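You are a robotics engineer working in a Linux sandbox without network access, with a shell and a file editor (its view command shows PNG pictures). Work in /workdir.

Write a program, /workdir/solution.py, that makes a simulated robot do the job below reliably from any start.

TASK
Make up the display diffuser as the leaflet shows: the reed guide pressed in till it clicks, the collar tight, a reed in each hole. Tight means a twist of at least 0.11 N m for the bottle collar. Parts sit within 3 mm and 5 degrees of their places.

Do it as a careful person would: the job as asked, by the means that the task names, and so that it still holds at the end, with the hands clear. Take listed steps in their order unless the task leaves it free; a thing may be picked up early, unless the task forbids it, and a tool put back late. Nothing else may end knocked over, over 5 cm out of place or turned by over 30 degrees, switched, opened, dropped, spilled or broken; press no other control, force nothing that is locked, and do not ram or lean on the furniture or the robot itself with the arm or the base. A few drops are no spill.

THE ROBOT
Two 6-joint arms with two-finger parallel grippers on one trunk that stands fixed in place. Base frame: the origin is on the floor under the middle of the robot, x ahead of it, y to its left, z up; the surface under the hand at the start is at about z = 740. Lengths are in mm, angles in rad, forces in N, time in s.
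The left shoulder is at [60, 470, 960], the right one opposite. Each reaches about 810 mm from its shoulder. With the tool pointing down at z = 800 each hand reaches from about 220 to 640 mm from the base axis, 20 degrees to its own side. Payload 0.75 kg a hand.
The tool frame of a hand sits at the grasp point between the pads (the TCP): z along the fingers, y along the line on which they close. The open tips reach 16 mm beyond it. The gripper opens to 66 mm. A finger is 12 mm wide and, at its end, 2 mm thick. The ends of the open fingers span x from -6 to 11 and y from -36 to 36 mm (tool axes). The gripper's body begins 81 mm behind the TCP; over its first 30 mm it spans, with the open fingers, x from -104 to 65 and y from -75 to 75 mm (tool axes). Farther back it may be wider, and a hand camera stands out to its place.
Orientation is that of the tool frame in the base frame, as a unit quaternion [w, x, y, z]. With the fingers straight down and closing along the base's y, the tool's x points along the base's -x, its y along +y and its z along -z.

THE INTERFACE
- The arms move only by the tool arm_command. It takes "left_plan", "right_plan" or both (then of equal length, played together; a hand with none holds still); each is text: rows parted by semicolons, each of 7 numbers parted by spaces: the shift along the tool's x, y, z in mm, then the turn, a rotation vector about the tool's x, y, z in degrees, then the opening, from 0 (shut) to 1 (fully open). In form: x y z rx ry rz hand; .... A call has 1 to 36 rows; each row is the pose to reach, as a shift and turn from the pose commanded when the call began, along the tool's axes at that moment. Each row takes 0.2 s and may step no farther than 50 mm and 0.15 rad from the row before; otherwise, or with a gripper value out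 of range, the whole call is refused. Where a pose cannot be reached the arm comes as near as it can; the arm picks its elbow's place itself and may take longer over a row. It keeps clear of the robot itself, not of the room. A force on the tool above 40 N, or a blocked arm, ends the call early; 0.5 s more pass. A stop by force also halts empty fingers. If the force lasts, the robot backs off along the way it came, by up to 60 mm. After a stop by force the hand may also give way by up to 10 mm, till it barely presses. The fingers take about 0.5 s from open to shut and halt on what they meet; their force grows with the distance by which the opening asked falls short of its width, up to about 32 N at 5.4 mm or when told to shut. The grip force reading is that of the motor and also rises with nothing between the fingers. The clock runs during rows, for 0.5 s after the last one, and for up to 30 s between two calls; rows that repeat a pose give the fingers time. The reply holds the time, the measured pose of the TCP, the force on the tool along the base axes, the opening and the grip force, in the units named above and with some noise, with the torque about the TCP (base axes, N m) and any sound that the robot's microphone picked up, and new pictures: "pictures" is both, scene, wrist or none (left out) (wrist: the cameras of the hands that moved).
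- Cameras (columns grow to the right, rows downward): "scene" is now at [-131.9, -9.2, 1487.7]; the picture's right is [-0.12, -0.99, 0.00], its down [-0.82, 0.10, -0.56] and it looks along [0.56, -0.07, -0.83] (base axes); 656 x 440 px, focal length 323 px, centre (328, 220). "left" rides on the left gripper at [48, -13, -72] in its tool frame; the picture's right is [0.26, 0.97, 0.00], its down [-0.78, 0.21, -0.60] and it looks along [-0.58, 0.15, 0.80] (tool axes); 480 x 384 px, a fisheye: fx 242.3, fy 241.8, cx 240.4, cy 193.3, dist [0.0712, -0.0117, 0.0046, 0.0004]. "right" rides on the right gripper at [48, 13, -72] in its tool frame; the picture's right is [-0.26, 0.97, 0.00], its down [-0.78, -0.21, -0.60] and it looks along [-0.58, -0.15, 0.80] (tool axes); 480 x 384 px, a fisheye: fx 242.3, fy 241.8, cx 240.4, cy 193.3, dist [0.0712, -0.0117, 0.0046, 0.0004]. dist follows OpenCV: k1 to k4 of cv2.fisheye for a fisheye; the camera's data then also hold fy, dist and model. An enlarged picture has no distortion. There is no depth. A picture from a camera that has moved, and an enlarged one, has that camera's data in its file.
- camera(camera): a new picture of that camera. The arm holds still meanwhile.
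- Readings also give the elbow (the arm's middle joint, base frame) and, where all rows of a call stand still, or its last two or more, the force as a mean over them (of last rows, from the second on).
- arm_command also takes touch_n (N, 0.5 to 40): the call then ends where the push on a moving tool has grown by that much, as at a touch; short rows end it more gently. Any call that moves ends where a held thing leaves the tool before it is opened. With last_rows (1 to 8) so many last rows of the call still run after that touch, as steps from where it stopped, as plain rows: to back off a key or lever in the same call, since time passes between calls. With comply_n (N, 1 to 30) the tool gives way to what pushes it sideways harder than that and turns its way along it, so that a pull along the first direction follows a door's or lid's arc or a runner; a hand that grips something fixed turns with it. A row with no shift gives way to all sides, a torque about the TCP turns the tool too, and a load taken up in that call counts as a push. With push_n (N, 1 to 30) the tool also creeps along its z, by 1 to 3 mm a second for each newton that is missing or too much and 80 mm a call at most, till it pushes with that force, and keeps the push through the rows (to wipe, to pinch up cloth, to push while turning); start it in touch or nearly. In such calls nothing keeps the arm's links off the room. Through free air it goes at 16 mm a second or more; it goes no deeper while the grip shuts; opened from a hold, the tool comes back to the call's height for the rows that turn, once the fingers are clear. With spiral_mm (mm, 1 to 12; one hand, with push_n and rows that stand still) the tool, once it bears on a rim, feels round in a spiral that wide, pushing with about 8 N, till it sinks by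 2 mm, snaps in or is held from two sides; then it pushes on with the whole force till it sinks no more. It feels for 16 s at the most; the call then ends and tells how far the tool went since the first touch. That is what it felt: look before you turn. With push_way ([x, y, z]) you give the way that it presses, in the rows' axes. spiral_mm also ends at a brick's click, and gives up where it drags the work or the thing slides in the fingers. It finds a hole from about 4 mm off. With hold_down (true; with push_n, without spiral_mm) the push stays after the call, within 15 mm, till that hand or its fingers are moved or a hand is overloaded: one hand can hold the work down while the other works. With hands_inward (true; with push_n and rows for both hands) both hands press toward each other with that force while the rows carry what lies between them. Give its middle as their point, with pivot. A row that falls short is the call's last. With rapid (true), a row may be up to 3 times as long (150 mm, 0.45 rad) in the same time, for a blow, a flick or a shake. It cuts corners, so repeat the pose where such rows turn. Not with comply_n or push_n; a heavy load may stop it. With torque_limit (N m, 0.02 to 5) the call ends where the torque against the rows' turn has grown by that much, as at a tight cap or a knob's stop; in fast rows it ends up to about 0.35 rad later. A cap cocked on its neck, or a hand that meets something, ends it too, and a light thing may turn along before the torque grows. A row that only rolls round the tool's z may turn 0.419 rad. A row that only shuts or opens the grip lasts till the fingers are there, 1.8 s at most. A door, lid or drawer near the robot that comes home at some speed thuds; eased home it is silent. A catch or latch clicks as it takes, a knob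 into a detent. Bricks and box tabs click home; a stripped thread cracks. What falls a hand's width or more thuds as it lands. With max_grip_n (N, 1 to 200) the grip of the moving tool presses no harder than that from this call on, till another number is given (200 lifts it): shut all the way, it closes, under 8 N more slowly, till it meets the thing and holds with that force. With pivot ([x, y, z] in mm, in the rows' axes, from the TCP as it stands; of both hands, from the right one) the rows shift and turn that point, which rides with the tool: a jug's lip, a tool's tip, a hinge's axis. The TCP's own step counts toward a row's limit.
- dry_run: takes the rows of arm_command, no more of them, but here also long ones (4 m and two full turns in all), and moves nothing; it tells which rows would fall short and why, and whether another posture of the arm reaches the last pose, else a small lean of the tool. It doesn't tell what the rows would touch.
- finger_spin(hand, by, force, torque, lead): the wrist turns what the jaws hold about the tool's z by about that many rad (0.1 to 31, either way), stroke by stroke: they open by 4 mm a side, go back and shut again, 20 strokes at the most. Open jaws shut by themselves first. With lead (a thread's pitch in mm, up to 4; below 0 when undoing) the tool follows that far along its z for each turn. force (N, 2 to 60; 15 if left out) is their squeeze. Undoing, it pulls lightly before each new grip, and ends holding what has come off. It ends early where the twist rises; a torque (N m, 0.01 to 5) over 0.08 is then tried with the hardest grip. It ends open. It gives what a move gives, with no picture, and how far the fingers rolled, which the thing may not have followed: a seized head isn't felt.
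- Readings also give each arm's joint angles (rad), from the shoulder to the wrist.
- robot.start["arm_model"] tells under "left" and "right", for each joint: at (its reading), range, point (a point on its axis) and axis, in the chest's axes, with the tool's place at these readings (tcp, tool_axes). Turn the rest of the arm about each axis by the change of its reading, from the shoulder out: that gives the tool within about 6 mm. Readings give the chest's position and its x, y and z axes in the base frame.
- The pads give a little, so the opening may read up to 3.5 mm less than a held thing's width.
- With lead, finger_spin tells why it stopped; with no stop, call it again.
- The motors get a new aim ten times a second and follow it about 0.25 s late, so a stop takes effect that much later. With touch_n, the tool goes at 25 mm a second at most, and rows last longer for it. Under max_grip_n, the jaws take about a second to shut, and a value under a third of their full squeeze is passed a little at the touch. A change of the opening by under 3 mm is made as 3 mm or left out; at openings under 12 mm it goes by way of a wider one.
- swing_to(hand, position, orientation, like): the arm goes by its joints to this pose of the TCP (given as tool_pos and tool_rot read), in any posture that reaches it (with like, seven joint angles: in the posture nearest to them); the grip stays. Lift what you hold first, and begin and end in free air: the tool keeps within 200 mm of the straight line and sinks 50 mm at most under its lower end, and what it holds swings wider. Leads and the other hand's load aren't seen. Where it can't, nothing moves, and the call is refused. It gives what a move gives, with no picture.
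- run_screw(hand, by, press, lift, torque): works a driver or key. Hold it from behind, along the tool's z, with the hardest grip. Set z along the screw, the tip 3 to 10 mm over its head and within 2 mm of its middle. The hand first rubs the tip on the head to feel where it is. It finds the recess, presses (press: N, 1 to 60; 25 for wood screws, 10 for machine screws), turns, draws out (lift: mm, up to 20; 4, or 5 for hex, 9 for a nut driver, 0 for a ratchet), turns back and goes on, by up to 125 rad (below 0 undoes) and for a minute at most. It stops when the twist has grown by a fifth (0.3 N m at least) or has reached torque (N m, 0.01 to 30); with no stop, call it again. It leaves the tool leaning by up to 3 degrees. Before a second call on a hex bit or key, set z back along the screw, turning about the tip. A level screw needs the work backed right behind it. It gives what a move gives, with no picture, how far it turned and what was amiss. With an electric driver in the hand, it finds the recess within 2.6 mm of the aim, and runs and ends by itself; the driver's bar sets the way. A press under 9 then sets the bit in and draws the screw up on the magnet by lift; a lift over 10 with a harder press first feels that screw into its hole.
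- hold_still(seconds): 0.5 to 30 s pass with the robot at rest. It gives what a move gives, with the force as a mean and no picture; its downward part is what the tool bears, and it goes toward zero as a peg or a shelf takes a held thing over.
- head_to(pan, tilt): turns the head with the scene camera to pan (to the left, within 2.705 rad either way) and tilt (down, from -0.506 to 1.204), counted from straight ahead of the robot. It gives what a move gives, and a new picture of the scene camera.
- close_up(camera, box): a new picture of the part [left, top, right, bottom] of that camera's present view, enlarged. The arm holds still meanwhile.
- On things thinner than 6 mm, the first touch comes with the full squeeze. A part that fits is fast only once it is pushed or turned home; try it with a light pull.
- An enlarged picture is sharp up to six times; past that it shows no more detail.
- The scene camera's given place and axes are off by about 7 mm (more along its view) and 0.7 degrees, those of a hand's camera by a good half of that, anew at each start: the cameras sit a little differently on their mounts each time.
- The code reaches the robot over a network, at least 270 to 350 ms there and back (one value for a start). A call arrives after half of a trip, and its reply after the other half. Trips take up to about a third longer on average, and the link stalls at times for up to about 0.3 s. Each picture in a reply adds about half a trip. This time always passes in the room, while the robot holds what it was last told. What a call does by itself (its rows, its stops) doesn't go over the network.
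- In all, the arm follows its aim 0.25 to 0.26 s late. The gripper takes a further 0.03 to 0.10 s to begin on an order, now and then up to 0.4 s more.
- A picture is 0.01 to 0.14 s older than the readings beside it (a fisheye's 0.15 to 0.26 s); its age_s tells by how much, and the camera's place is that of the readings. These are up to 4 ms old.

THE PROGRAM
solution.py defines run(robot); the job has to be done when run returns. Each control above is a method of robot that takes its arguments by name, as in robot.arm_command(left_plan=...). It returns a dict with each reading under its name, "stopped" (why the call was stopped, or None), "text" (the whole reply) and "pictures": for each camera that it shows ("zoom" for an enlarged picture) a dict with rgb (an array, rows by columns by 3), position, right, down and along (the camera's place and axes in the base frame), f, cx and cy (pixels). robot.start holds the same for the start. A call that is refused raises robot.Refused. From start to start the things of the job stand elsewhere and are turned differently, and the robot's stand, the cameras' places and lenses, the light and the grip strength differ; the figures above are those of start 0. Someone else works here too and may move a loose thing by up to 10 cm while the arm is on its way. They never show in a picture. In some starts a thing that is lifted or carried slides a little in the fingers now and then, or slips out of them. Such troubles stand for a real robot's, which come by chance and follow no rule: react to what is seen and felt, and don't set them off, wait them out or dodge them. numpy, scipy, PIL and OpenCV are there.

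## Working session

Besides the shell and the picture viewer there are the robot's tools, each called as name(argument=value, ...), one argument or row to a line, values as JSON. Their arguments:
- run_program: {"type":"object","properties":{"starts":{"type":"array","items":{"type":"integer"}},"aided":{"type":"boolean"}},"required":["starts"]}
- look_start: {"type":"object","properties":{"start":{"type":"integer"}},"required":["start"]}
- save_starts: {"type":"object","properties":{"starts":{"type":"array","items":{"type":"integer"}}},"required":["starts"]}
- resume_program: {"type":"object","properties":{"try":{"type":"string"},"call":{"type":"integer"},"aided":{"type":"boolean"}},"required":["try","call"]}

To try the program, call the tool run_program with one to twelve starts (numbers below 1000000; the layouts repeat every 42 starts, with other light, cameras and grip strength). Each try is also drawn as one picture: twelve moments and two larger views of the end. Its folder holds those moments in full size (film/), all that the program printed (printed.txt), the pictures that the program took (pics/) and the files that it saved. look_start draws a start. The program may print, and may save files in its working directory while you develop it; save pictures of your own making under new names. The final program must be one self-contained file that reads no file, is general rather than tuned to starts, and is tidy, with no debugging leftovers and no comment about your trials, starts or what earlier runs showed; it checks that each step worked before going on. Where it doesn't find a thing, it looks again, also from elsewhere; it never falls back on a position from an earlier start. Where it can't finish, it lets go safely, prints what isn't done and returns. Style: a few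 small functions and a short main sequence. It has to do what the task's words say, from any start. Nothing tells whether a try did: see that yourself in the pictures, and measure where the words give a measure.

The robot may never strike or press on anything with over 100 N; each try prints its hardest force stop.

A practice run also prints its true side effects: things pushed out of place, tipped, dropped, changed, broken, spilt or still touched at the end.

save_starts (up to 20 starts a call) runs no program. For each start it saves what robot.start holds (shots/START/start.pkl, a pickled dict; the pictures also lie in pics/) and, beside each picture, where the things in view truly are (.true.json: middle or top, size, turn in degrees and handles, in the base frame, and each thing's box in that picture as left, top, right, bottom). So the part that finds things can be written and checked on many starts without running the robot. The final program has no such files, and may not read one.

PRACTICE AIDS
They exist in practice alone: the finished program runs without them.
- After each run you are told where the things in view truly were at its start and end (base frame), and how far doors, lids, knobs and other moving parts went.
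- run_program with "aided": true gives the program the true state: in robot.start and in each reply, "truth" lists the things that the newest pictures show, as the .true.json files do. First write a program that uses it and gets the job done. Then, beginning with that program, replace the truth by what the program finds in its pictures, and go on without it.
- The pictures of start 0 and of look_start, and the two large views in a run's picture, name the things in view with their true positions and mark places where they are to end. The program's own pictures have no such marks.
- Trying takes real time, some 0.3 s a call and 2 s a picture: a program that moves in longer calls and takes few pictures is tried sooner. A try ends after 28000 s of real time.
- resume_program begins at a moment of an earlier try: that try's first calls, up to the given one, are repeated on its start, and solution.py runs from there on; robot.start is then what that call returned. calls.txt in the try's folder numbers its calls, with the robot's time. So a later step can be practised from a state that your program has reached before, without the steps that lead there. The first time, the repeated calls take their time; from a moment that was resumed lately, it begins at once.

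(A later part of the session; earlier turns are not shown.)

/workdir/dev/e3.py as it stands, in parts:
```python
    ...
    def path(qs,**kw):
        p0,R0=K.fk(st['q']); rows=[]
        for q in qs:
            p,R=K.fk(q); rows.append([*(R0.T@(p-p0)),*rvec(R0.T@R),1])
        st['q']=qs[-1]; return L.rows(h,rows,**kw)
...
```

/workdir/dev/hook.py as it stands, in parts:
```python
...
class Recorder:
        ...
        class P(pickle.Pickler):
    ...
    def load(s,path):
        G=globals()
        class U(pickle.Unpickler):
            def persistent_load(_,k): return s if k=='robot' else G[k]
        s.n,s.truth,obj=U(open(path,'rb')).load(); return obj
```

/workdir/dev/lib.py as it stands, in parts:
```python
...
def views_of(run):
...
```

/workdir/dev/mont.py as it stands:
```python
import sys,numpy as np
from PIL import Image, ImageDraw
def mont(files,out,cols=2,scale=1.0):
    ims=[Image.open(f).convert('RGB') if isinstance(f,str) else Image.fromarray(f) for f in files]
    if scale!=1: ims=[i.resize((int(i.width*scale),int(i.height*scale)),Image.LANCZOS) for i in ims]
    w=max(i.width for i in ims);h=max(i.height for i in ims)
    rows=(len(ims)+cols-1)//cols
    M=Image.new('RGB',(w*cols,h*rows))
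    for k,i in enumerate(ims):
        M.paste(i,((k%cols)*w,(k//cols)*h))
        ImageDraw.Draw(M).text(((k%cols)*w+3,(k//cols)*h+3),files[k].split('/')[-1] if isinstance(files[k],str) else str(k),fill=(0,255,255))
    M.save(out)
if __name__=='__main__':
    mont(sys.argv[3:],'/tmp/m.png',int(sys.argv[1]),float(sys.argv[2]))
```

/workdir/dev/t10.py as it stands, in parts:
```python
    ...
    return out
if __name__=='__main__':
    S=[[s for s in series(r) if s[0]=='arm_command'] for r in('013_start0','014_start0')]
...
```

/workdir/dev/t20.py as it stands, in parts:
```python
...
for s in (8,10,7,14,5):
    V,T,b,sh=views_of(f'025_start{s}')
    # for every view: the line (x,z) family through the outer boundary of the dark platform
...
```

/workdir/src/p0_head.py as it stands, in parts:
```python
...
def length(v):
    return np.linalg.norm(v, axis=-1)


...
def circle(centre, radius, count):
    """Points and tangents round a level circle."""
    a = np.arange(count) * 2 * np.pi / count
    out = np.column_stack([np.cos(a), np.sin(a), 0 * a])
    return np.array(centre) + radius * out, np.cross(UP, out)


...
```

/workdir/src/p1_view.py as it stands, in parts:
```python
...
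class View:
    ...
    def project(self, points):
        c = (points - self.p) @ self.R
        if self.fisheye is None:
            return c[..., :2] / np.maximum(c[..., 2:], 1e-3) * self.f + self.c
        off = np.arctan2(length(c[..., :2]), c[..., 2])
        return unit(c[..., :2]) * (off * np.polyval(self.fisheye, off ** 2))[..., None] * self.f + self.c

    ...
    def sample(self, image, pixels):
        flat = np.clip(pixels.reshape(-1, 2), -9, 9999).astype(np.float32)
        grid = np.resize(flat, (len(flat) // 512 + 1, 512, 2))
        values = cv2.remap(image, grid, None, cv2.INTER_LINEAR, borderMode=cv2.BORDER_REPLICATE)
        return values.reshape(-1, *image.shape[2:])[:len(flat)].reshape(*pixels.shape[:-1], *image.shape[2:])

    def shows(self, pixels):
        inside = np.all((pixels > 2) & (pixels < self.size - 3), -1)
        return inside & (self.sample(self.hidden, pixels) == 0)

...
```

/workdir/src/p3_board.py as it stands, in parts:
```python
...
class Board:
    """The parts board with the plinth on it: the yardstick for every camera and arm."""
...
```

View /tmp/m.png

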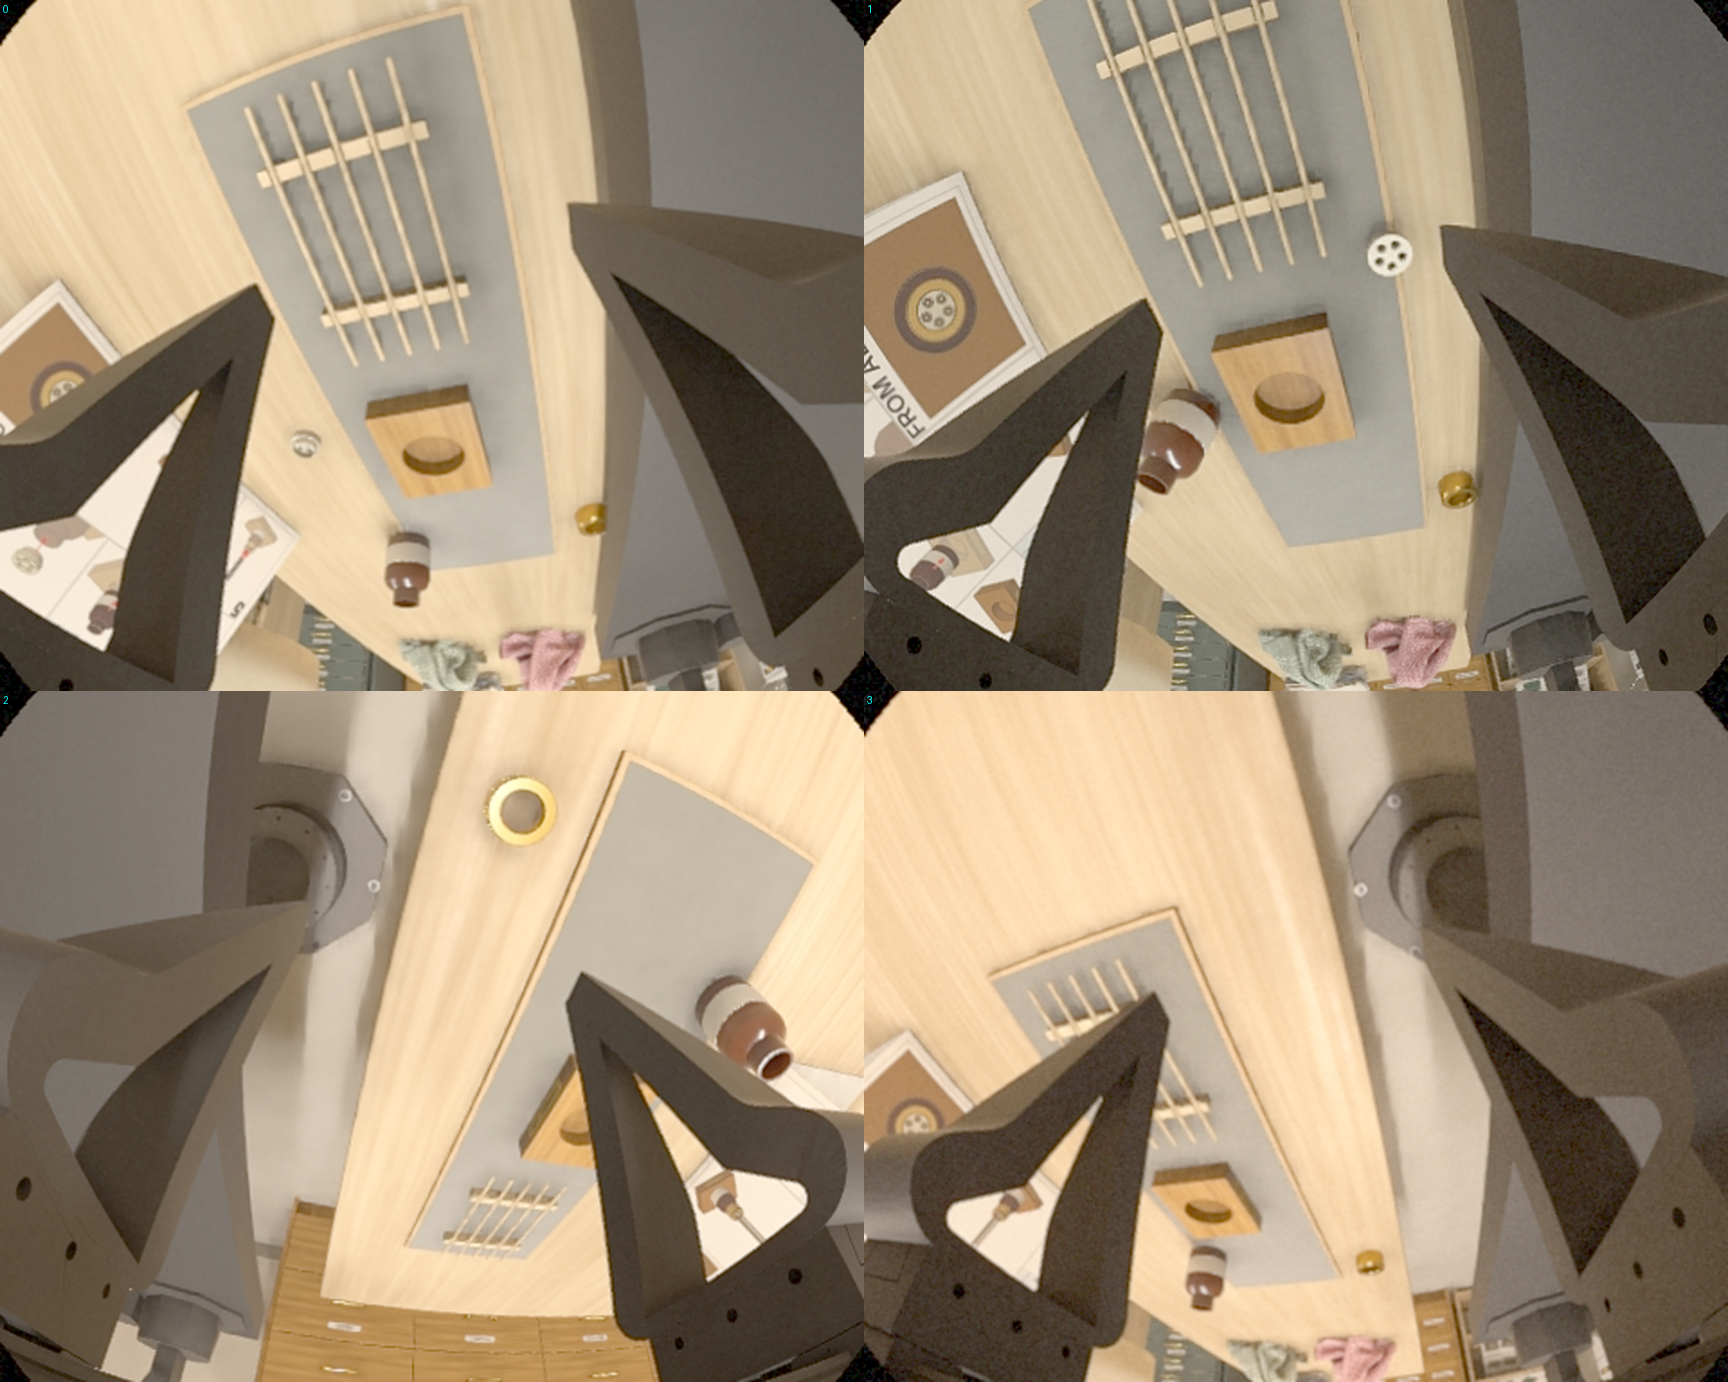

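run_program(
  starts=[0,1,2,3,4,6,11,12,13,15,16,18],
  aided=true,
)

```text
start 0: the program ran to its end; ended at 127 s after 90 calls; force stops 0; side effects: none; picture: runs/026_start0/film.png
truly, at the start (base frame, mm): diffuser bottle middle [420.0, 200.0, 792.0], turned -90.0 degrees; diffuser reed middle [336.0, -140.0, 762.0], turned -180.0 degrees; diffuser reed middle [358.0, -140.0, 762.0], turned -180.0 degrees; diffuser reed middle [380.0, -140.0, 762.0], turned -180.0 degrees; diffuser reed middle [402.0, -140.0, 762.0], turned -180.0 degrees; diffuser reed middle [424.0, -140.0, 762.0], turned -180.0 degrees; reed guide middle [355.0, 200.0, 756.0], turned -56.0 degrees; bottle collar middle [411.0, 271.0, 761.0], turned 16.0 degrees; diffuser parts board middle [380.0, 50.0, 751.0], turned -90.0 degrees; teak plinth middle [390.0, 70.0, 761.0], turned -90.0 degrees
truly, at the end (base frame, mm): diffuser bottle middle [420.0, 200.0, 792.0], turned -90.0 degrees; diffuser reed middle [336.0, -140.0, 762.0], turned -180.0 degrees; diffuser reed middle [358.0, -140.0, 762.0], turned -180.0 degrees; diffuser reed middle [380.0, -140.0, 762.0], turned -180.0 degrees; diffuser reed middle [402.0, -140.0, 762.0], turned -180.0 degrees; diffuser reed middle [424.0, -140.0, 762.0], turned -180.0 degrees; reed guide middle [355.0, 200.0, 756.0], turned -56.0 degrees; bottle collar middle [411.0, 271.0, 761.0], turned 16.0 degrees
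board [6. 0.]
93
[ 1.08 -0.14 -0.47 -3.52 -0.84  1.25  0.    0.1  -0.06 -0.15 -0.14  0.  ] [-1.63  3.75 -1.12 -6.28  2.29  1.69] [-0.04  0.52  0.04]
54
[ 0.69  0.33  0.02 -3.1   0.87  1.36 -0.    0.13  0.11  0.26  0.23 -0.  ] [ 8.78  4.16  2.52  2.66  0.1  -0.84] [0.22 0.16 0.06]
KEPT cal at call 66 t 94.8
diffuser bottle [420. 200. 792.] [402.04 203.87 921.61] [-0.68  0.34  1.59  0.06  1.24 -0.04]
reed guide [355. 200. 756.] [347.74 201.04 851.92] [-0.77  0.33  1.87  0.06  0.97 -0.04]
bottle collar [411. 271. 761.] [402.3  270.66 861.19] [-0.55  0.31  1.85  0.06  1.   -0.04]
real 102.16904211044312

start 1: the program ran to its end; ended at 126 s after 90 calls; force stops 0; side effects: none; picture: runs/026_start1/film.png
truly, at the start (base frame, mm): diffuser bottle middle [510.0, 252.0, 792.0], turned -125.0 degrees; diffuser reed middle [386.0, -90.0, 762.0], turned -180.0 degrees; diffuser reed middle [408.0, -90.0, 762.0], turned -180.0 degrees; diffuser reed middle [430.0, -90.0, 762.0], turned -180.0 degrees; diffuser reed middle [452.0, -90.0, 762.0], turned -180.0 degrees; diffuser reed middle [474.0, -90.0, 762.0], turned -180.0 degrees; reed guide middle [322.0, 303.0, 748.0], turned 48.0 degrees; bottle collar middle [406.0, 330.0, 761.0], turned 76.0 degrees; teak plinth middle [440.0, 120.0, 761.0], turned -90.0 degrees; diffuser parts board middle [430.0, 100.0, 751.0], turned -90.0 degrees
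truly, at the end (base frame, mm): diffuser bottle middle [510.0, 252.0, 792.0], turned -125.0 degrees; diffuser reed middle [386.0, -90.0, 762.0], turned -180.0 degrees; diffuser reed middle [408.0, -90.0, 762.0], turned -180.0 degrees; diffuser reed middle [430.0, -90.0, 762.0], turned -180.0 degrees; diffuser reed middle [452.0, -90.0, 762.0], turned -180.0 degrees; diffuser reed middle [474.0, -90.0, 762.0], turned -180.0 degrees; reed guide middle [322.0, 303.0, 748.0], turned 48.0 degrees; bottle collar middle [406.0, 330.0, 761.0], turned 76.0 degrees
board [ -8. -10.]
101
[-0.57  0.06  0.13  1.75  0.3   0.15  0.   -0.07 -0.12 -0.19  0.06 -0.  ] [ -6.46 -10.95  -0.16  -0.82   4.04  -1.77] [ 0.07 -0.2  -0.02]
37
[-0.73 -0.37  0.42  1.95 -0.42  0.1  -0.    0.16  0.02  0.09 -0.03  0.  ] [ -9.32 -10.86   1.67  -0.19   0.     6.47] [-0.02 -0.25  0.  ]
KEPT cal at call 66 t 94.8
diffuser bottle [510. 252. 792.] [491.85 250.26 921.43] [-0.43  0.5   1.33 -0.03  1.31  0.  ]
reed guide [322. 303. 748.] [314.65 300.65 843.75] [-0.54  0.1   2.24 -0.03  0.8   0.02]
bottle collar [406. 330. 761.] [397.78 326.44 861.02] [-0.36  0.23  1.97 -0.03  0.93  0.01]
real 100.84416508674622

start 2: the program ran to its end; ended at 133 s after 90 calls; force stops 0; side effects: none; picture: runs/026_start2/film.png
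truly, at the start (base frame, mm): diffuser bottle middle [553.0, 191.0, 792.0], turned 45.0 degrees; diffuser reed middle [436.0, -190.0, 762.0], turned -180.0 degrees; diffuser reed middle [458.0, -190.0, 762.0], turned -180.0 degrees; diffuser reed middle [480.0, -190.0, 762.0], turned -180.0 degrees; diffuser reed middle [502.0, -190.0, 762.0], turned -180.0 degrees; diffuser reed middle [524.0, -190.0, 762.0], turned -180.0 degrees; reed guide middle [413.0, 182.0, 756.0], turned -132.0 degrees; bottle collar middle [429.0, 244.0, 761.0], turned -18.0 degrees; teak plinth middle [490.0, 20.0, 761.0], turned -90.0 degrees; diffuser parts board middle [480.0, 0.0, 751.0], turned -90.0 degrees
truly, at the end (base frame, mm): diffuser bottle middle [553.0, 191.0, 792.0], turned 45.0 degrees; diffuser reed middle [436.0, -190.0, 762.0], turned -180.0 degrees; diffuser reed middle [458.0, -190.0, 762.0], turned -180.0 degrees; diffuser reed middle [480.0, -190.0, 762.0], turned -180.0 degrees; diffuser reed middle [502.0, -190.0, 762.0], turned -180.0 degrees; diffuser reed middle [524.0, -190.0, 762.0], turned -180.0 degrees; reed guide middle [413.0, 182.0, 756.0], turned -132.0 degrees; bottle collar middle [429.0, 244.0, 761.0], turned -18.0 degrees
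board [-18. -22.]
62
[ 0.63  0.45 -0.17 -0.7   1.66  0.08 -0.    0.28 -0.23 -0.41  0.17  0.  ] [-15.17 -19.97   2.09  -3.88   4.29   2.91] [ 0.21  0.27 -0.02]
62
[-0.12 -0.36  0.45  1.17  0.28  0.    0.   -0.08 -0.2   0.24  0.16 -0.  ] [-15.17 -22.     1.11   7.33   1.35  -2.82] [-0.3   0.15  0.  ]
KEPT cal at call 66 t 98.0
diffuser bottle [553. 191. 792.] [536.31 191.79 921.24] [-0.49  0.78  0.82  0.01  1.51  0.03]
reed guide [413. 182. 756.] [407.16 181.61 851.56] [-0.65  0.47  1.62  0.01  1.02  0.05]
bottle collar [429. 244. 761.] [421.88 243.15 860.83] [-0.51  0.39  1.71  0.01  1.    0.05]
real 107.1327576637268

start 3: the program ran to its end; ended at 121 s after 90 calls; force stops 0; side effects: none; picture: runs/026_start3/film.png
truly, at the start (base frame, mm): diffuser bottle middle [406.0, 212.0, 792.0], turned 91.0 degrees; diffuser reed middle [286.0, -140.0, 762.0], turned -180.0 degrees; diffuser reed middle [308.0, -140.0, 762.0], turned -180.0 degrees; diffuser reed middle [330.0, -140.0, 762.0], turned -180.0 degrees; diffuser reed middle [352.0, -140.0, 762.0], turned -180.0 degrees; diffuser reed middle [374.0, -140.0, 762.0], turned -180.0 degrees; reed guide middle [330.0, 189.0, 756.0], turned -34.0 degrees; bottle collar middle [223.0, 264.0, 758.0], turned -68.0 degrees; teak plinth middle [340.0, 70.0, 761.0], turned -90.0 degrees; diffuser parts board middle [330.0, 50.0, 751.0], turned -90.0 degrees; diffuser leaflet middle [682.0, -47.0, 873.0], turned -97.0 degrees
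truly, at the end (base frame, mm): diffuser bottle middle [406.0, 212.0, 792.0], turned 91.0 degrees; diffuser reed middle [286.0, -140.0, 762.0], turned -180.0 degrees; diffuser reed middle [308.0, -140.0, 762.0], turned -180.0 degrees; diffuser reed middle [330.0, -140.0, 762.0], turned -180.0 degrees; diffuser reed middle [352.0, -140.0, 762.0], turned -180.0 degrees; diffuser reed middle [374.0, -140.0, 762.0], turned -180.0 degrees; reed guide middle [330.0, 189.0, 756.0], turned -34.0 degrees; bottle collar middle [223.0, 264.0, 758.0], turned -68.0 degrees
board [ 4. 12.]
100
[ 1.64 -0.46 -0.13 -5.62  3.55  0.58  0.    0.05 -0.49 -0.06 -0.16  0.  ] [14.63 18.02 -2.03 -1.28  1.62 -5.08] [-0.31 -0.01  0.01]
44
[ 0.84  0.73 -1.09 -4.29 -0.48 -0.05 -0.    0.14  1.03  0.1   0.21  0.  ] [-1.05 17.08  1.62 -4.52  1.41 11.27] [ 0.13  0.26 -0.02]
KEPT cal at call 66 t 89.4
diffuser bottle [406. 212. 792.] [389.25 213.74 921.78] [-0.75  0.28  1.68  0.1   1.14 -0.09]
reed guide [330. 189. 756.] [323.69 188.25 852.09] [-0.91  0.31  1.9   0.1   0.89 -0.08]
bottle collar [223. 264. 758.] [215.46 264.64 858.36] [-1.04 -0.05  2.38  0.1   0.77 -0.12]
real 104.44658398628235

start 4: the program ran to its end; ended at 128 s after 90 calls; force stops 0; side effects: none; picture: runs/026_start4/film.png
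truly, at the start (base frame, mm): diffuser bottle middle [559.0, 184.0, 792.0], turned -54.0 degrees; diffuser reed middle [436.0, -190.0, 762.0], turned -180.0 degrees; diffuser reed middle [458.0, -190.0, 762.0], turned -180.0 degrees; diffuser reed middle [480.0, -190.0, 762.0], turned -180.0 degrees; diffuser reed middle [502.0, -190.0, 762.0], turned -180.0 degrees; diffuser reed middle [524.0, -190.0, 762.0], turned -180.0 degrees; reed guide middle [372.0, 178.0, 748.0], turned -43.0 degrees; bottle collar middle [439.0, 224.0, 761.0], turned -45.0 degrees; teak plinth middle [490.0, 20.0, 761.0], turned -90.0 degrees; diffuser parts board middle [480.0, 0.0, 751.0], turned -90.0 degrees
truly, at the end (base frame, mm): diffuser bottle middle [559.0, 184.0, 792.0], turned -54.0 degrees; diffuser reed middle [436.0, -190.0, 762.0], turned -180.0 degrees; diffuser reed middle [458.0, -190.0, 762.0], turned -180.0 degrees; diffuser reed middle [480.0, -190.0, 762.0], turned -180.0 degrees; diffuser reed middle [502.0, -190.0, 762.0], turned -180.0 degrees; diffuser reed middle [524.0, -190.0, 762.0], turned -180.0 degrees; reed guide middle [372.0, 178.0, 748.0], turned -43.0 degrees; bottle collar middle [439.0, 224.0, 761.0], turned -45.0 degrees
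board [ -6. -14.]
62
[-0.68  0.23  0.09  2.99  0.63  3.23 -0.    0.39 -0.15 -0.16  0.25  0.  ] [ -5.36 -13.99   3.28  -3.24   2.5   -0.31] [-0.08  0.13  0.09]
59
[ 0.13  0.45  0.   -1.42  1.31 -1.18  0.   -0.24 -0.14  0.4  -0.   -0.  ] [ -3.68 -12.24   3.34   4.97  -3.39  -3.82] [-0.25  0.38 -0.01]
KEPT cal at call 66 t 93.5
diffuser bottle [559. 184. 792.] [542.33 183.78 921.63] [-0.5   0.8   0.78 -0.05  1.54 -0.05]
reed guide [372. 178. 748.] [365.91 176.94 843.95] [-0.72  0.39  1.78 -0.05  0.95 -0.03]
bottle collar [439. 224. 761.] [431.82 222.25 861.22] [-0.54  0.44  1.64 -0.05  1.05 -0.04]
real 104.66729760169983

start 6: the program ran to its end; ended at 122 s after 90 calls; force stops 0; side effects: none; picture: runs/026_start6/film.png
truly, at the start (base frame, mm): diffuser bottle middle [445.0, 164.0, 788.0], turned -14.0 degrees; diffuser reed middle [286.0, -190.0, 762.0], turned -180.0 degrees; diffuser reed middle [308.0, -190.0, 762.0], turned -180.0 degrees; diffuser reed middle [330.0, -190.0, 762.0], turned -180.0 degrees; diffuser reed middle [352.0, -190.0, 762.0], turned -180.0 degrees; diffuser reed middle [374.0, -190.0, 762.0], turned -180.0 degrees; reed guide middle [346.0, 123.0, 756.0], turned -29.0 degrees; bottle collar middle [270.0, 216.0, 761.0], turned -71.0 degrees; teak plinth middle [340.0, 20.0, 761.0], turned -90.0 degrees; diffuser parts board middle [330.0, 0.0, 751.0], turned -90.0 degrees; diffuser leaflet middle [658.0, -79.0, 873.0], turned -76.0 degrees
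truly, at the end (base frame, mm): diffuser bottle middle [445.0, 164.0, 788.0], turned -14.0 degrees; diffuser reed middle [286.0, -190.0, 762.0], turned -180.0 degrees; diffuser reed middle [308.0, -190.0, 762.0], turned -180.0 degrees; diffuser reed middle [330.0, -190.0, 762.0], turned -180.0 degrees; diffuser reed middle [352.0, -190.0, 762.0], turned -180.0 degrees; diffuser reed middle [374.0, -190.0, 762.0], turned -180.0 degrees; reed guide middle [346.0, 123.0, 756.0], turned -29.0 degrees; bottle collar middle [270.0, 216.0, 761.0], turned -71.0 degrees
board [4. 2.]
72
[ 0.04 -0.31  0.41  0.    0.73 -0.88  0.    0.15 -0.14 -0.01  0.09 -0.  ] [ 8.03  2.33  0.75 -6.26  2.68  7.95] [-0.11  0.23 -0.04]
69
[-0.23 -0.33 -0.23 -0.45 -2.15  1.44  0.    0.55  0.83 -0.23 -0.36 -0.  ] [-3.21  4.13 -0.64 -0.01  1.7  -1.08] [-0.43 -0.02  0.04]
KEPT cal at call 66 t 91.2
diffuser bottle [445. 164. 788.] [427.97 166.32 917.67] [-0.71  0.46  1.4  -0.    1.26 -0.02]
reed guide [346. 123. 756.] [339.33 122.87 851.98] [-0.91  0.45  1.65 -0.    1.02 -0.01]
bottle collar [270. 216. 761.] [262.13 216.61 861.25] [-0.92  0.11  2.16 -0.    0.86 -0.03]
real 99.99622559547424

start 11: the program ran to its end; ended at 127 s after 90 calls; force stops 0; side effects: none; picture: runs/026_start11/film.png
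truly, at the start (base frame, mm): diffuser bottle middle [420.0, 110.0, 792.0], turned -76.0 degrees; diffuser reed middle [286.0, -240.0, 762.0], turned -180.0 degrees; diffuser reed middle [308.0, -240.0, 762.0], turned -180.0 degrees; diffuser reed middle [330.0, -240.0, 762.0], turned -180.0 degrees; diffuser reed middle [352.0, -240.0, 762.0], turned -180.0 degrees; diffuser reed middle [374.0, -240.0, 762.0], turned -180.0 degrees; reed guide middle [310.0, 86.0, 756.0], turned -117.0 degrees; bottle collar middle [330.0, 195.0, 761.0], turned -90.0 degrees; teak plinth middle [340.0, -30.0, 761.0], turned -90.0 degrees; diffuser parts board middle [330.0, -50.0, 751.0], turned -90.0 degrees; diffuser leaflet middle [644.0, -55.0, 873.0], turned -83.0 degrees
truly, at the end (base frame, mm): diffuser bottle middle [420.0, 110.0, 792.0], turned -76.0 degrees; diffuser reed middle [286.0, -240.0, 762.0], turned -180.0 degrees; diffuser reed middle [308.0, -240.0, 762.0], turned -180.0 degrees; diffuser reed middle [330.0, -240.0, 762.0], turned -180.0 degrees; diffuser reed middle [352.0, -240.0, 762.0], turned -180.0 degrees; diffuser reed middle [374.0, -240.0, 762.0], turned -180.0 degrees; reed guide middle [310.0, 86.0, 756.0], turned -117.0 degrees; bottle collar middle [330.0, 195.0, 761.0], turned -90.0 degrees
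board [-20.   0.]
66
[-0.81 -0.5   0.75  2.47  0.24 -0.61 -0.    0.15 -0.37  0.01 -0.08 -0.  ] [-17.08  -1.55  -0.92  -4.82   0.51   8.51] [-0.14 -0.11 -0.02]
79
[-0.51 -0.65  0.37  2.11 -2.22  2.68  0.    0.17 -0.12  0.06  0.04  0.  ] [-26.42  -1.68  -1.52   5.64   0.78  -7.41] [0.21 0.01 0.1 ]
KEPT cal at call 66 t 93.2
diffuser bottle [420. 110. 792.] [404.17 115.44 921.34] [-0.76  0.57  1.2  -0.04  1.37  0.02]
reed guide [310.  86. 756.] [304.42  87.62 851.66] [-0.95  0.51  1.55 -0.04  1.08  0.04]
bottle collar [330. 195. 761.] [322.94 196.13 860.93] [-0.76  0.3   1.87 -0.04  0.97  0.03]
real 103.96549940109253

start 12: the program ran to its end; ended at 124 s after 90 calls; force stops 0; side effects: none; picture: runs/026_start12/film.png
truly, at the start (base frame, mm): diffuser bottle middle [548.0, -94.0, 788.0], turned -156.0 degrees; diffuser reed middle [386.0, -290.0, 762.0], turned 180.0 degrees; diffuser reed middle [408.0, -290.0, 762.0], turned 180.0 degrees; diffuser reed middle [430.0, -290.0, 762.0], turned 180.0 degrees; diffuser reed middle [452.0, -290.0, 762.0], turned 180.0 degrees; diffuser reed middle [474.0, -290.0, 762.0], turned 180.0 degrees; reed guide middle [478.0, 76.0, 756.0], turned -61.0 degrees; bottle collar middle [294.0, -80.0, 752.0], turned 176.0 degrees; teak plinth middle [440.0, -80.0, 761.0], turned -90.0 degrees; diffuser parts board middle [430.0, -100.0, 751.0], turned -90.0 degrees
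truly, at the end (base frame, mm): diffuser bottle middle [548.0, -94.0, 788.0], turned -156.0 degrees; diffuser reed middle [386.0, -290.0, 762.0], turned 180.0 degrees; diffuser reed middle [408.0, -290.0, 762.0], turned 180.0 degrees; diffuser reed middle [430.0, -290.0, 762.0], turned 180.0 degrees; diffuser reed middle [452.0, -290.0, 762.0], turned 180.0 degrees; diffuser reed middle [474.0, -290.0, 762.0], turned 180.0 degrees; reed guide middle [478.0, 76.0, 756.0], turned -61.0 degrees; bottle collar middle [294.0, -80.0, 752.0], turned 176.0 degrees
board [  8. -10.]
46
[-0.03 -0.79  0.3  -0.05 -1.84 -1.32  0.    0.35 -0.02  0.16 -0.07 -0.  ] [-0.08 -9.15 -0.03  3.23 -1.95  4.63] [-0.1  -0.06 -0.04]
87
[-0.72  0.07  0.11  2.11  2.14 -1.72 -0.   -0.05 -0.16 -0.25  0.24  0.  ] [ 14.78 -11.53   0.24   6.53   0.24  -3.08] [-0.13  0.03 -0.06]
KEPT cal at call 66 t 91.8
diffuser bottle [548. -94. 788.] [ 509.89 -112.09  911.15] [ 0.72  0.68  1.05 -0.05  1.17  0.08]
reed guide [478.  76. 756.] [469.92  76.11 851.89] [-0.75  0.88  0.89  0.    1.41  0.03]
bottle collar [294. -80. 752.] [285.57 -82.71 851.48] [ 1.1   0.48  1.61 -0.04  1.02  0.08]
real 106.21155714988708

start 13: the program ran to its end; ended at 125 s after 90 calls; force stops 0; side effects: none; picture: runs/026_start13/film.png
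truly, at the start (base frame, mm): diffuser bottle middle [480.0, 100.0, 792.0], turned 55.0 degrees; diffuser reed middle [386.0, -290.0, 762.0], turned -180.0 degrees; diffuser reed middle [408.0, -290.0, 762.0], turned -180.0 degrees; diffuser reed middle [430.0, -290.0, 762.0], turned -180.0 degrees; diffuser reed middle [452.0, -290.0, 762.0], turned -180.0 degrees; diffuser reed middle [474.0, -290.0, 762.0], turned -180.0 degrees; reed guide middle [540.0, -10.0, 747.0], turned 133.0 degrees; bottle collar middle [397.0, 141.0, 761.0], turned 130.0 degrees; teak plinth middle [440.0, -80.0, 761.0], turned -90.0 degrees; diffuser parts board middle [430.0, -100.0, 751.0], turned -90.0 degrees; diffuser leaflet middle [758.0, -103.0, 873.0], turned -86.0 degrees
truly, at the end (base frame, mm): diffuser bottle middle [480.0, 100.0, 792.0], turned 55.0 degrees; diffuser reed middle [386.0, -290.0, 762.0], turned -180.0 degrees; diffuser reed middle [408.0, -290.0, 762.0], turned -180.0 degrees; diffuser reed middle [430.0, -290.0, 762.0], turned -180.0 degrees; diffuser reed middle [452.0, -290.0, 762.0], turned -180.0 degrees; diffuser reed middle [474.0, -290.0, 762.0], turned -180.0 degrees; reed guide middle [540.0, -10.0, 747.0], turned 133.0 degrees; bottle collar middle [397.0, 141.0, 761.0], turned 130.0 degrees
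board [-4.  6.]
55
[ 0.05 -1.19  0.78 -0.57 -0.23  0.92  0.    0.39  0.08  0.21 -0.16 -0.  ] [-1.13  5.69 -0.57 -1.83 -0.5   7.68] [-0.26  0.06  0.04]
87
[ 0.04  0.15 -0.01 -0.39  0.88 -0.77 -0.   -0.03 -0.06  0.16 -0.09 -0.  ] [-1.88  6.54 -0.08 -0.38 -0.39  0.86] [ 0.07  0.11 -0.03]
KEPT cal at call 66 t 91.9
diffuser bottle [480. 100. 792.] [462.75 102.93 921.5 ] [-0.75  0.78  0.84  0.01  1.53 -0.04]
reed guide [540. -10. 747.] [506.98 -35.67 833.06] [0.76 0.82 1.1  0.01 0.81 0.01]
bottle collar [397. 141. 761.] [388.74 140.54 861.08] [-0.79  0.53  1.49  0.01  1.13 -0.04]
real 107.77363467216492

start 15: the program ran to its end; ended at 123 s after 90 calls; force stops 0; side effects: none; picture: runs/026_start15/film.png
truly, at the start (base frame, mm): diffuser bottle middle [445.0, -8.0, 788.0], turned -169.0 degrees; diffuser reed middle [286.0, -90.0, 762.0], turned 180.0 degrees; diffuser reed middle [308.0, -90.0, 762.0], turned 180.0 degrees; diffuser reed middle [330.0, -90.0, 762.0], turned 180.0 degrees; diffuser reed middle [352.0, -90.0, 762.0], turned 180.0 degrees; diffuser reed middle [374.0, -90.0, 762.0], turned 180.0 degrees; reed guide middle [240.0, 25.0, 756.0], turned -24.0 degrees; bottle collar middle [199.0, 187.0, 752.0], turned -72.0 degrees; teak plinth middle [340.0, 120.0, 761.0], turned -90.0 degrees; diffuser parts board middle [330.0, 100.0, 751.0], turned -90.0 degrees; diffuser leaflet middle [682.0, 99.0, 873.0], turned -110.0 degrees
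truly, at the end (base frame, mm): diffuser bottle middle [445.0, -8.0, 788.0], turned -169.0 degrees; diffuser reed middle [286.0, -90.0, 762.0], turned 180.0 degrees; diffuser reed middle [308.0, -90.0, 762.0], turned 180.0 degrees; diffuser reed middle [330.0, -90.0, 762.0], turned 180.0 degrees; diffuser reed middle [352.0, -90.0, 762.0], turned 180.0 degrees; diffuser reed middle [374.0, -90.0, 762.0], turned 180.0 degrees; reed guide middle [240.0, 25.0, 756.0], turned -24.0 degrees; bottle collar middle [199.0, 187.0, 752.0], turned -72.0 degrees; teak plinth middle [340.0, 120.0, 761.0], turned -90.0 degrees
board [ 4. 10.]
99
[-1.68 -0.63  0.6   5.69  3.25 -6.22 -0.    0.88  0.1   0.4   0.1   0.  ] [16.02  3.74  1.06  3.65 -0.46 -0.38] [ 0.27 -0.08 -0.15]
40
[-0.35  0.05 -0.15  0.8  -0.47 -0.68  0.    0.05 -0.04  0.16  0.22  0.  ] [ 0.55  9.95  1.6  -0.54  1.78  1.85] [ 0.05  0.15 -0.04]
KEPT cal at call 66 t 89.4
diffuser bottle [445.  -8. 788.] [412.01 -33.67 911.37] [ 0.89  0.61  1.19 -0.02  1.15  0.02]
reed guide [240.  25. 756.] [233.37  28.72 851.84] [-1.2   0.54  1.49 -0.1   1.04  0.06]
bottle collar [199. 187. 752.] [191.12 191.24 852.11] [-1.15  0.09  2.22 -0.1   0.77  0.04]
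real 100.02111458778381

start 16: the program ran to its end; ended at 116 s after 90 calls; force stops 0; side effects: none; picture: runs/026_start16/film.png
truly, at the start (base frame, mm): diffuser bottle middle [495.0, 244.0, 788.0], turned 82.0 degrees; diffuser reed middle [336.0, -140.0, 762.0], turned 180.0 degrees; diffuser reed middle [358.0, -140.0, 762.0], turned 180.0 degrees; diffuser reed middle [380.0, -140.0, 762.0], turned 180.0 degrees; diffuser reed middle [402.0, -140.0, 762.0], turned 180.0 degrees; diffuser reed middle [424.0, -140.0, 762.0], turned 180.0 degrees; reed guide middle [418.0, 252.0, 756.0], turned 31.0 degrees; bottle collar middle [335.0, 264.0, 761.0], turned 65.0 degrees; teak plinth middle [390.0, 70.0, 761.0], turned -90.0 degrees; diffuser parts board middle [380.0, 50.0, 751.0], turned -90.0 degrees; diffuser leaflet middle [728.0, -49.0, 873.0], turned -75.0 degrees
truly, at the end (base frame, mm): diffuser bottle middle [495.0, 244.0, 788.0], turned 82.0 degrees; diffuser reed middle [336.0, -140.0, 762.0], turned 180.0 degrees; diffuser reed middle [358.0, -140.0, 762.0], turned 180.0 degrees; diffuser reed middle [380.0, -140.0, 762.0], turned 180.0 degrees; diffuser reed middle [402.0, -140.0, 762.0], turned 180.0 degrees; diffuser reed middle [424.0, -140.0, 762.0], turned 180.0 degrees; reed guide middle [418.0, 252.0, 756.0], turned 31.0 degrees; bottle collar middle [335.0, 264.0, 761.0], turned 65.0 degrees
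board [-10.   4.]
97
[ 0.83 -0.19 -0.08 -2.46  0.46  2.45 -0.    0.04 -0.17  0.01 -0.07 -0.  ] [-9.52  6.14 -1.37  0.15 -1.45 -4.01] [ 0.14 -0.21  0.1 ]
52
[ 0.08 -0.31  0.36 -0.35 -2.44 -0.23 -0.    0.1  -0.04  0.14 -0.03  0.  ] [-16.54   5.74   0.48  -1.67  -0.6    3.66] [-0.24  0.2  -0.01]
KEPT cal at call 66 t 86.0
diffuser bottle [495. 244. 788.] [478.45 244.35 917.4 ] [-0.51  0.5   1.33  0.04  1.31 -0.06]
reed guide [418. 252. 756.] [412.44 250.97 851.71] [-0.57  0.41  1.73  0.04  1.   -0.05]
bottle collar [335. 264. 761.] [328.02 263.95 860.98] [-0.67  0.18  2.05  0.04  0.91 -0.05]
real 104.4951012134552

start 18: the program ran to its end; ended at 128 s after 90 calls; force stops 0; side effects: none; picture: runs/026_start18/film.png
truly, at the start (base frame, mm): diffuser bottle middle [413.0, 77.0, 792.0], turned -68.0 degrees; diffuser reed middle [286.0, -290.0, 762.0], turned -180.0 degrees; diffuser reed middle [308.0, -290.0, 762.0], turned -180.0 degrees; diffuser reed middle [330.0, -290.0, 762.0], turned -180.0 degrees; diffuser reed middle [352.0, -290.0, 762.0], turned -180.0 degrees; diffuser reed middle [374.0, -290.0, 762.0], turned -180.0 degrees; reed guide middle [321.0, 81.0, 756.0], turned 21.0 degrees; bottle collar middle [431.0, 158.0, 760.0], turned 174.0 degrees; teak plinth middle [340.0, -80.0, 761.0], turned -90.0 degrees; diffuser parts board middle [330.0, -100.0, 751.0], turned -90.0 degrees; diffuser leaflet middle [656.0, -137.0, 873.0], turned -91.0 degrees
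truly, at the end (base frame, mm): diffuser bottle middle [413.0, 77.0, 792.0], turned -68.0 degrees; diffuser reed middle [286.0, -290.0, 762.0], turned -180.0 degrees; diffuser reed middle [308.0, -290.0, 762.0], turned -180.0 degrees; diffuser reed middle [330.0, -290.0, 762.0], turned -180.0 degrees; diffuser reed middle [352.0, -290.0, 762.0], turned -180.0 degrees; diffuser reed middle [374.0, -290.0, 762.0], turned -180.0 degrees; reed guide middle [321.0, 81.0, 756.0], turned 21.0 degrees; bottle collar middle [431.0, 158.0, 760.0], turned 174.0 degrees
board [ 0. 10.]
45
[ 0.52 -1.06  0.7  -2.4   2.17 -3.46  0.    0.28 -0.5  -0.06 -0.03 -0.  ] [ 6.69 11.43 -3.62  1.28 -1.11  3.68] [ 0.16 -0.33 -0.11]
94
[-0.87  0.02  0.13  3.05 -2.51 -1.   -0.   -0.05 -0.33  0.08 -0.21  0.  ] [-9.88  8.28 -0.27  0.65  5.87  1.25] [-0.03 -0.38 -0.07]
KEPT cal at call 66 t 94.3
diffuser bottle [413.  77. 792.] [395.3   82.86 921.74] [-0.89  0.62  1.12  0.04  1.38  0.02]
reed guide [321.  81. 756.] [313.17  82.43 852.06] [-1.03  0.54  1.51  0.04  1.07  0.02]
bottle collar [431. 158. 760.] [421.76 157.73 860.33] [-0.75  0.56  1.44  0.04  1.11  0.02]
real 101.63724303245544
```

```bash
cd /workdir; cat > dev/t21.py <<'E'
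from lib import *
RUNS=[f'025_start{s}' for s in (8,5,10,14,9,7)]+[f'026_start{s}' for s in (0,1,2,3,4,6,11,12,13,15,16,18)]
NAMES={'bottle':'diffuser bottle','reed guide':'reed guide','collar':'bottle collar'}
if not os.path.exists('/tmp/data.pkl'):
    D={}
    for r in RUNS:
        V,T,b,sh=views_of(r); D[r]=([dict(v.__dict__,tone=None) for v in V],T,b.centre[:2],sh)
    pickle.dump(D,open('/tmp/data.pkl','wb'))
def data():
    for r,(V,T,c,sh) in pickle.load(open('/tmp/data.pkl','rb')).items():
        W=[]
        for d in V:
            v=object.__new__(View); v.__dict__.update(d); v.tone=cv2.GaussianBlur(np.sqrt(v.rgb.astype(np.float32)+4),(0,0),0.7); W.append(v)
        yield r,W,T,Board(c,0),sh
if __name__=='__main__':
    ims=[]
    for r,V,T,b,sh in data():
        cell=1.0; x,y=np.meshgrid(np.arange(160,b.centre[0]+260,cell),b.centre[1]+np.arange(-400,400,cell),indexing='ij'); P=np.stack([x,y,0*x+760],-1)
        best=np.zeros(x.shape,np.float32); rgb=np.zeros(x.shape+(3,),np.uint8)
        for v in V:
            if v.kind!='tile': continue
            u=v.project(P); t=v.sample(v.tone,u); ok=v.shows(u); rgb[ok]=v.sample(v.rgb,u)[ok]
            dx,dy=(cv2.Sobel(t,-1,*o)/8 for o in((1,0),(0,1))); n=np.sqrt((dx*dx+dy*dy).sum(2)); w=ok/(n+0.5)**1.5
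            a,c,e=(cv2.GaussianBlur(np.float32((p*q).sum(2)*w),(0,0),9) for p,q in((dx,dx),(dx,dy),(dy,dy)))
            best=np.maximum(best,(a+e)/2-np.hypot((a-e)/2,c))
        pk=np.argwhere((best==cv2.dilate(best,np.ones((31,31))))&(best>0.02)); 
        for i,j in pk: cv2.circle(rgb,(j,i),4,(0,0,255),-1); cv2.putText(rgb,'%.0f'%(100*best[i,j]),(j+5,i),0,.5,(0,0,255),2)
        out=[]
        for k,n in NAMES.items():
            c=np.array(T[n]['centre'])+sh; d=length(P[pk[:,0],pk[:,1],:2]-c[:2]); i=d.argmin(); out.append('%s d=%.0f s=%.0f'%(k,d[i],100*best[tuple(pk[i])]))
        print(r,len(pk),out); ims.append(rgb[:520])
    mont(ims[:9],'/tmp/m.png',3,.8)
E
cd dev; python3 t21.py
```

```text
025_start8 34 ['bottle d=35 s=9', 'reed guide d=8 s=26', 'collar d=97 s=10']
025_start5 39 ['bottle d=18 s=7', 'reed guide d=3 s=39', 'collar d=13 s=22']
025_start10 43 ['bottle d=11 s=5', 'reed guide d=4 s=13', 'collar d=9 s=23']
025_start14 40 ['bottle d=29 s=11', 'reed guide d=9 s=26', 'collar d=6 s=16']
025_start9 38 ['bottle d=36 s=10', 'reed guide d=7 s=24', 'collar d=10 s=17']
025_start7 40 ['bottle d=34 s=9', 'reed guide d=1 s=40', 'collar d=21 s=3']
026_start0 29 ['bottle d=2 s=5', 'reed guide d=2 s=38', 'collar d=11 s=15']
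026_start1 29 ['bottle d=30 s=10', 'reed guide d=6 s=37', 'collar d=13 s=13']
026_start2 55 ['bottle d=14 s=6', 'reed guide d=2 s=44', 'collar d=12 s=18']
026_start3 37 ['bottle d=31 s=11', 'reed guide d=1 s=42', 'collar d=22 s=28']
026_start4 50 ['bottle d=29 s=10', 'reed guide d=6 s=44', 'collar d=13 s=16']
026_start6 37 ['bottle d=33 s=8', 'reed guide d=0 s=39', 'collar d=9 s=15']
026_start11 40 ['bottle d=34 s=10', 'reed guide d=1 s=41', 'collar d=9 s=16']
026_start12 39 ['bottle d=39 s=10', 'reed guide d=1 s=42', 'collar d=10 s=15']
026_start13 37 ['bottle d=16 s=6', 'reed guide d=5 s=36', 'collar d=10 s=17']
026_start15 39 ['bottle d=34 s=9', 'reed guide d=1 s=43', 'collar d=20 s=3']
026_start16 38 ['bottle d=36 s=8', 'reed guide d=1 s=40', 'collar d=9 s=15']
026_start18 36 ['bottle d=6 s=8', 'reed guide d=1 s=42', 'collar d=11 s=22']
```

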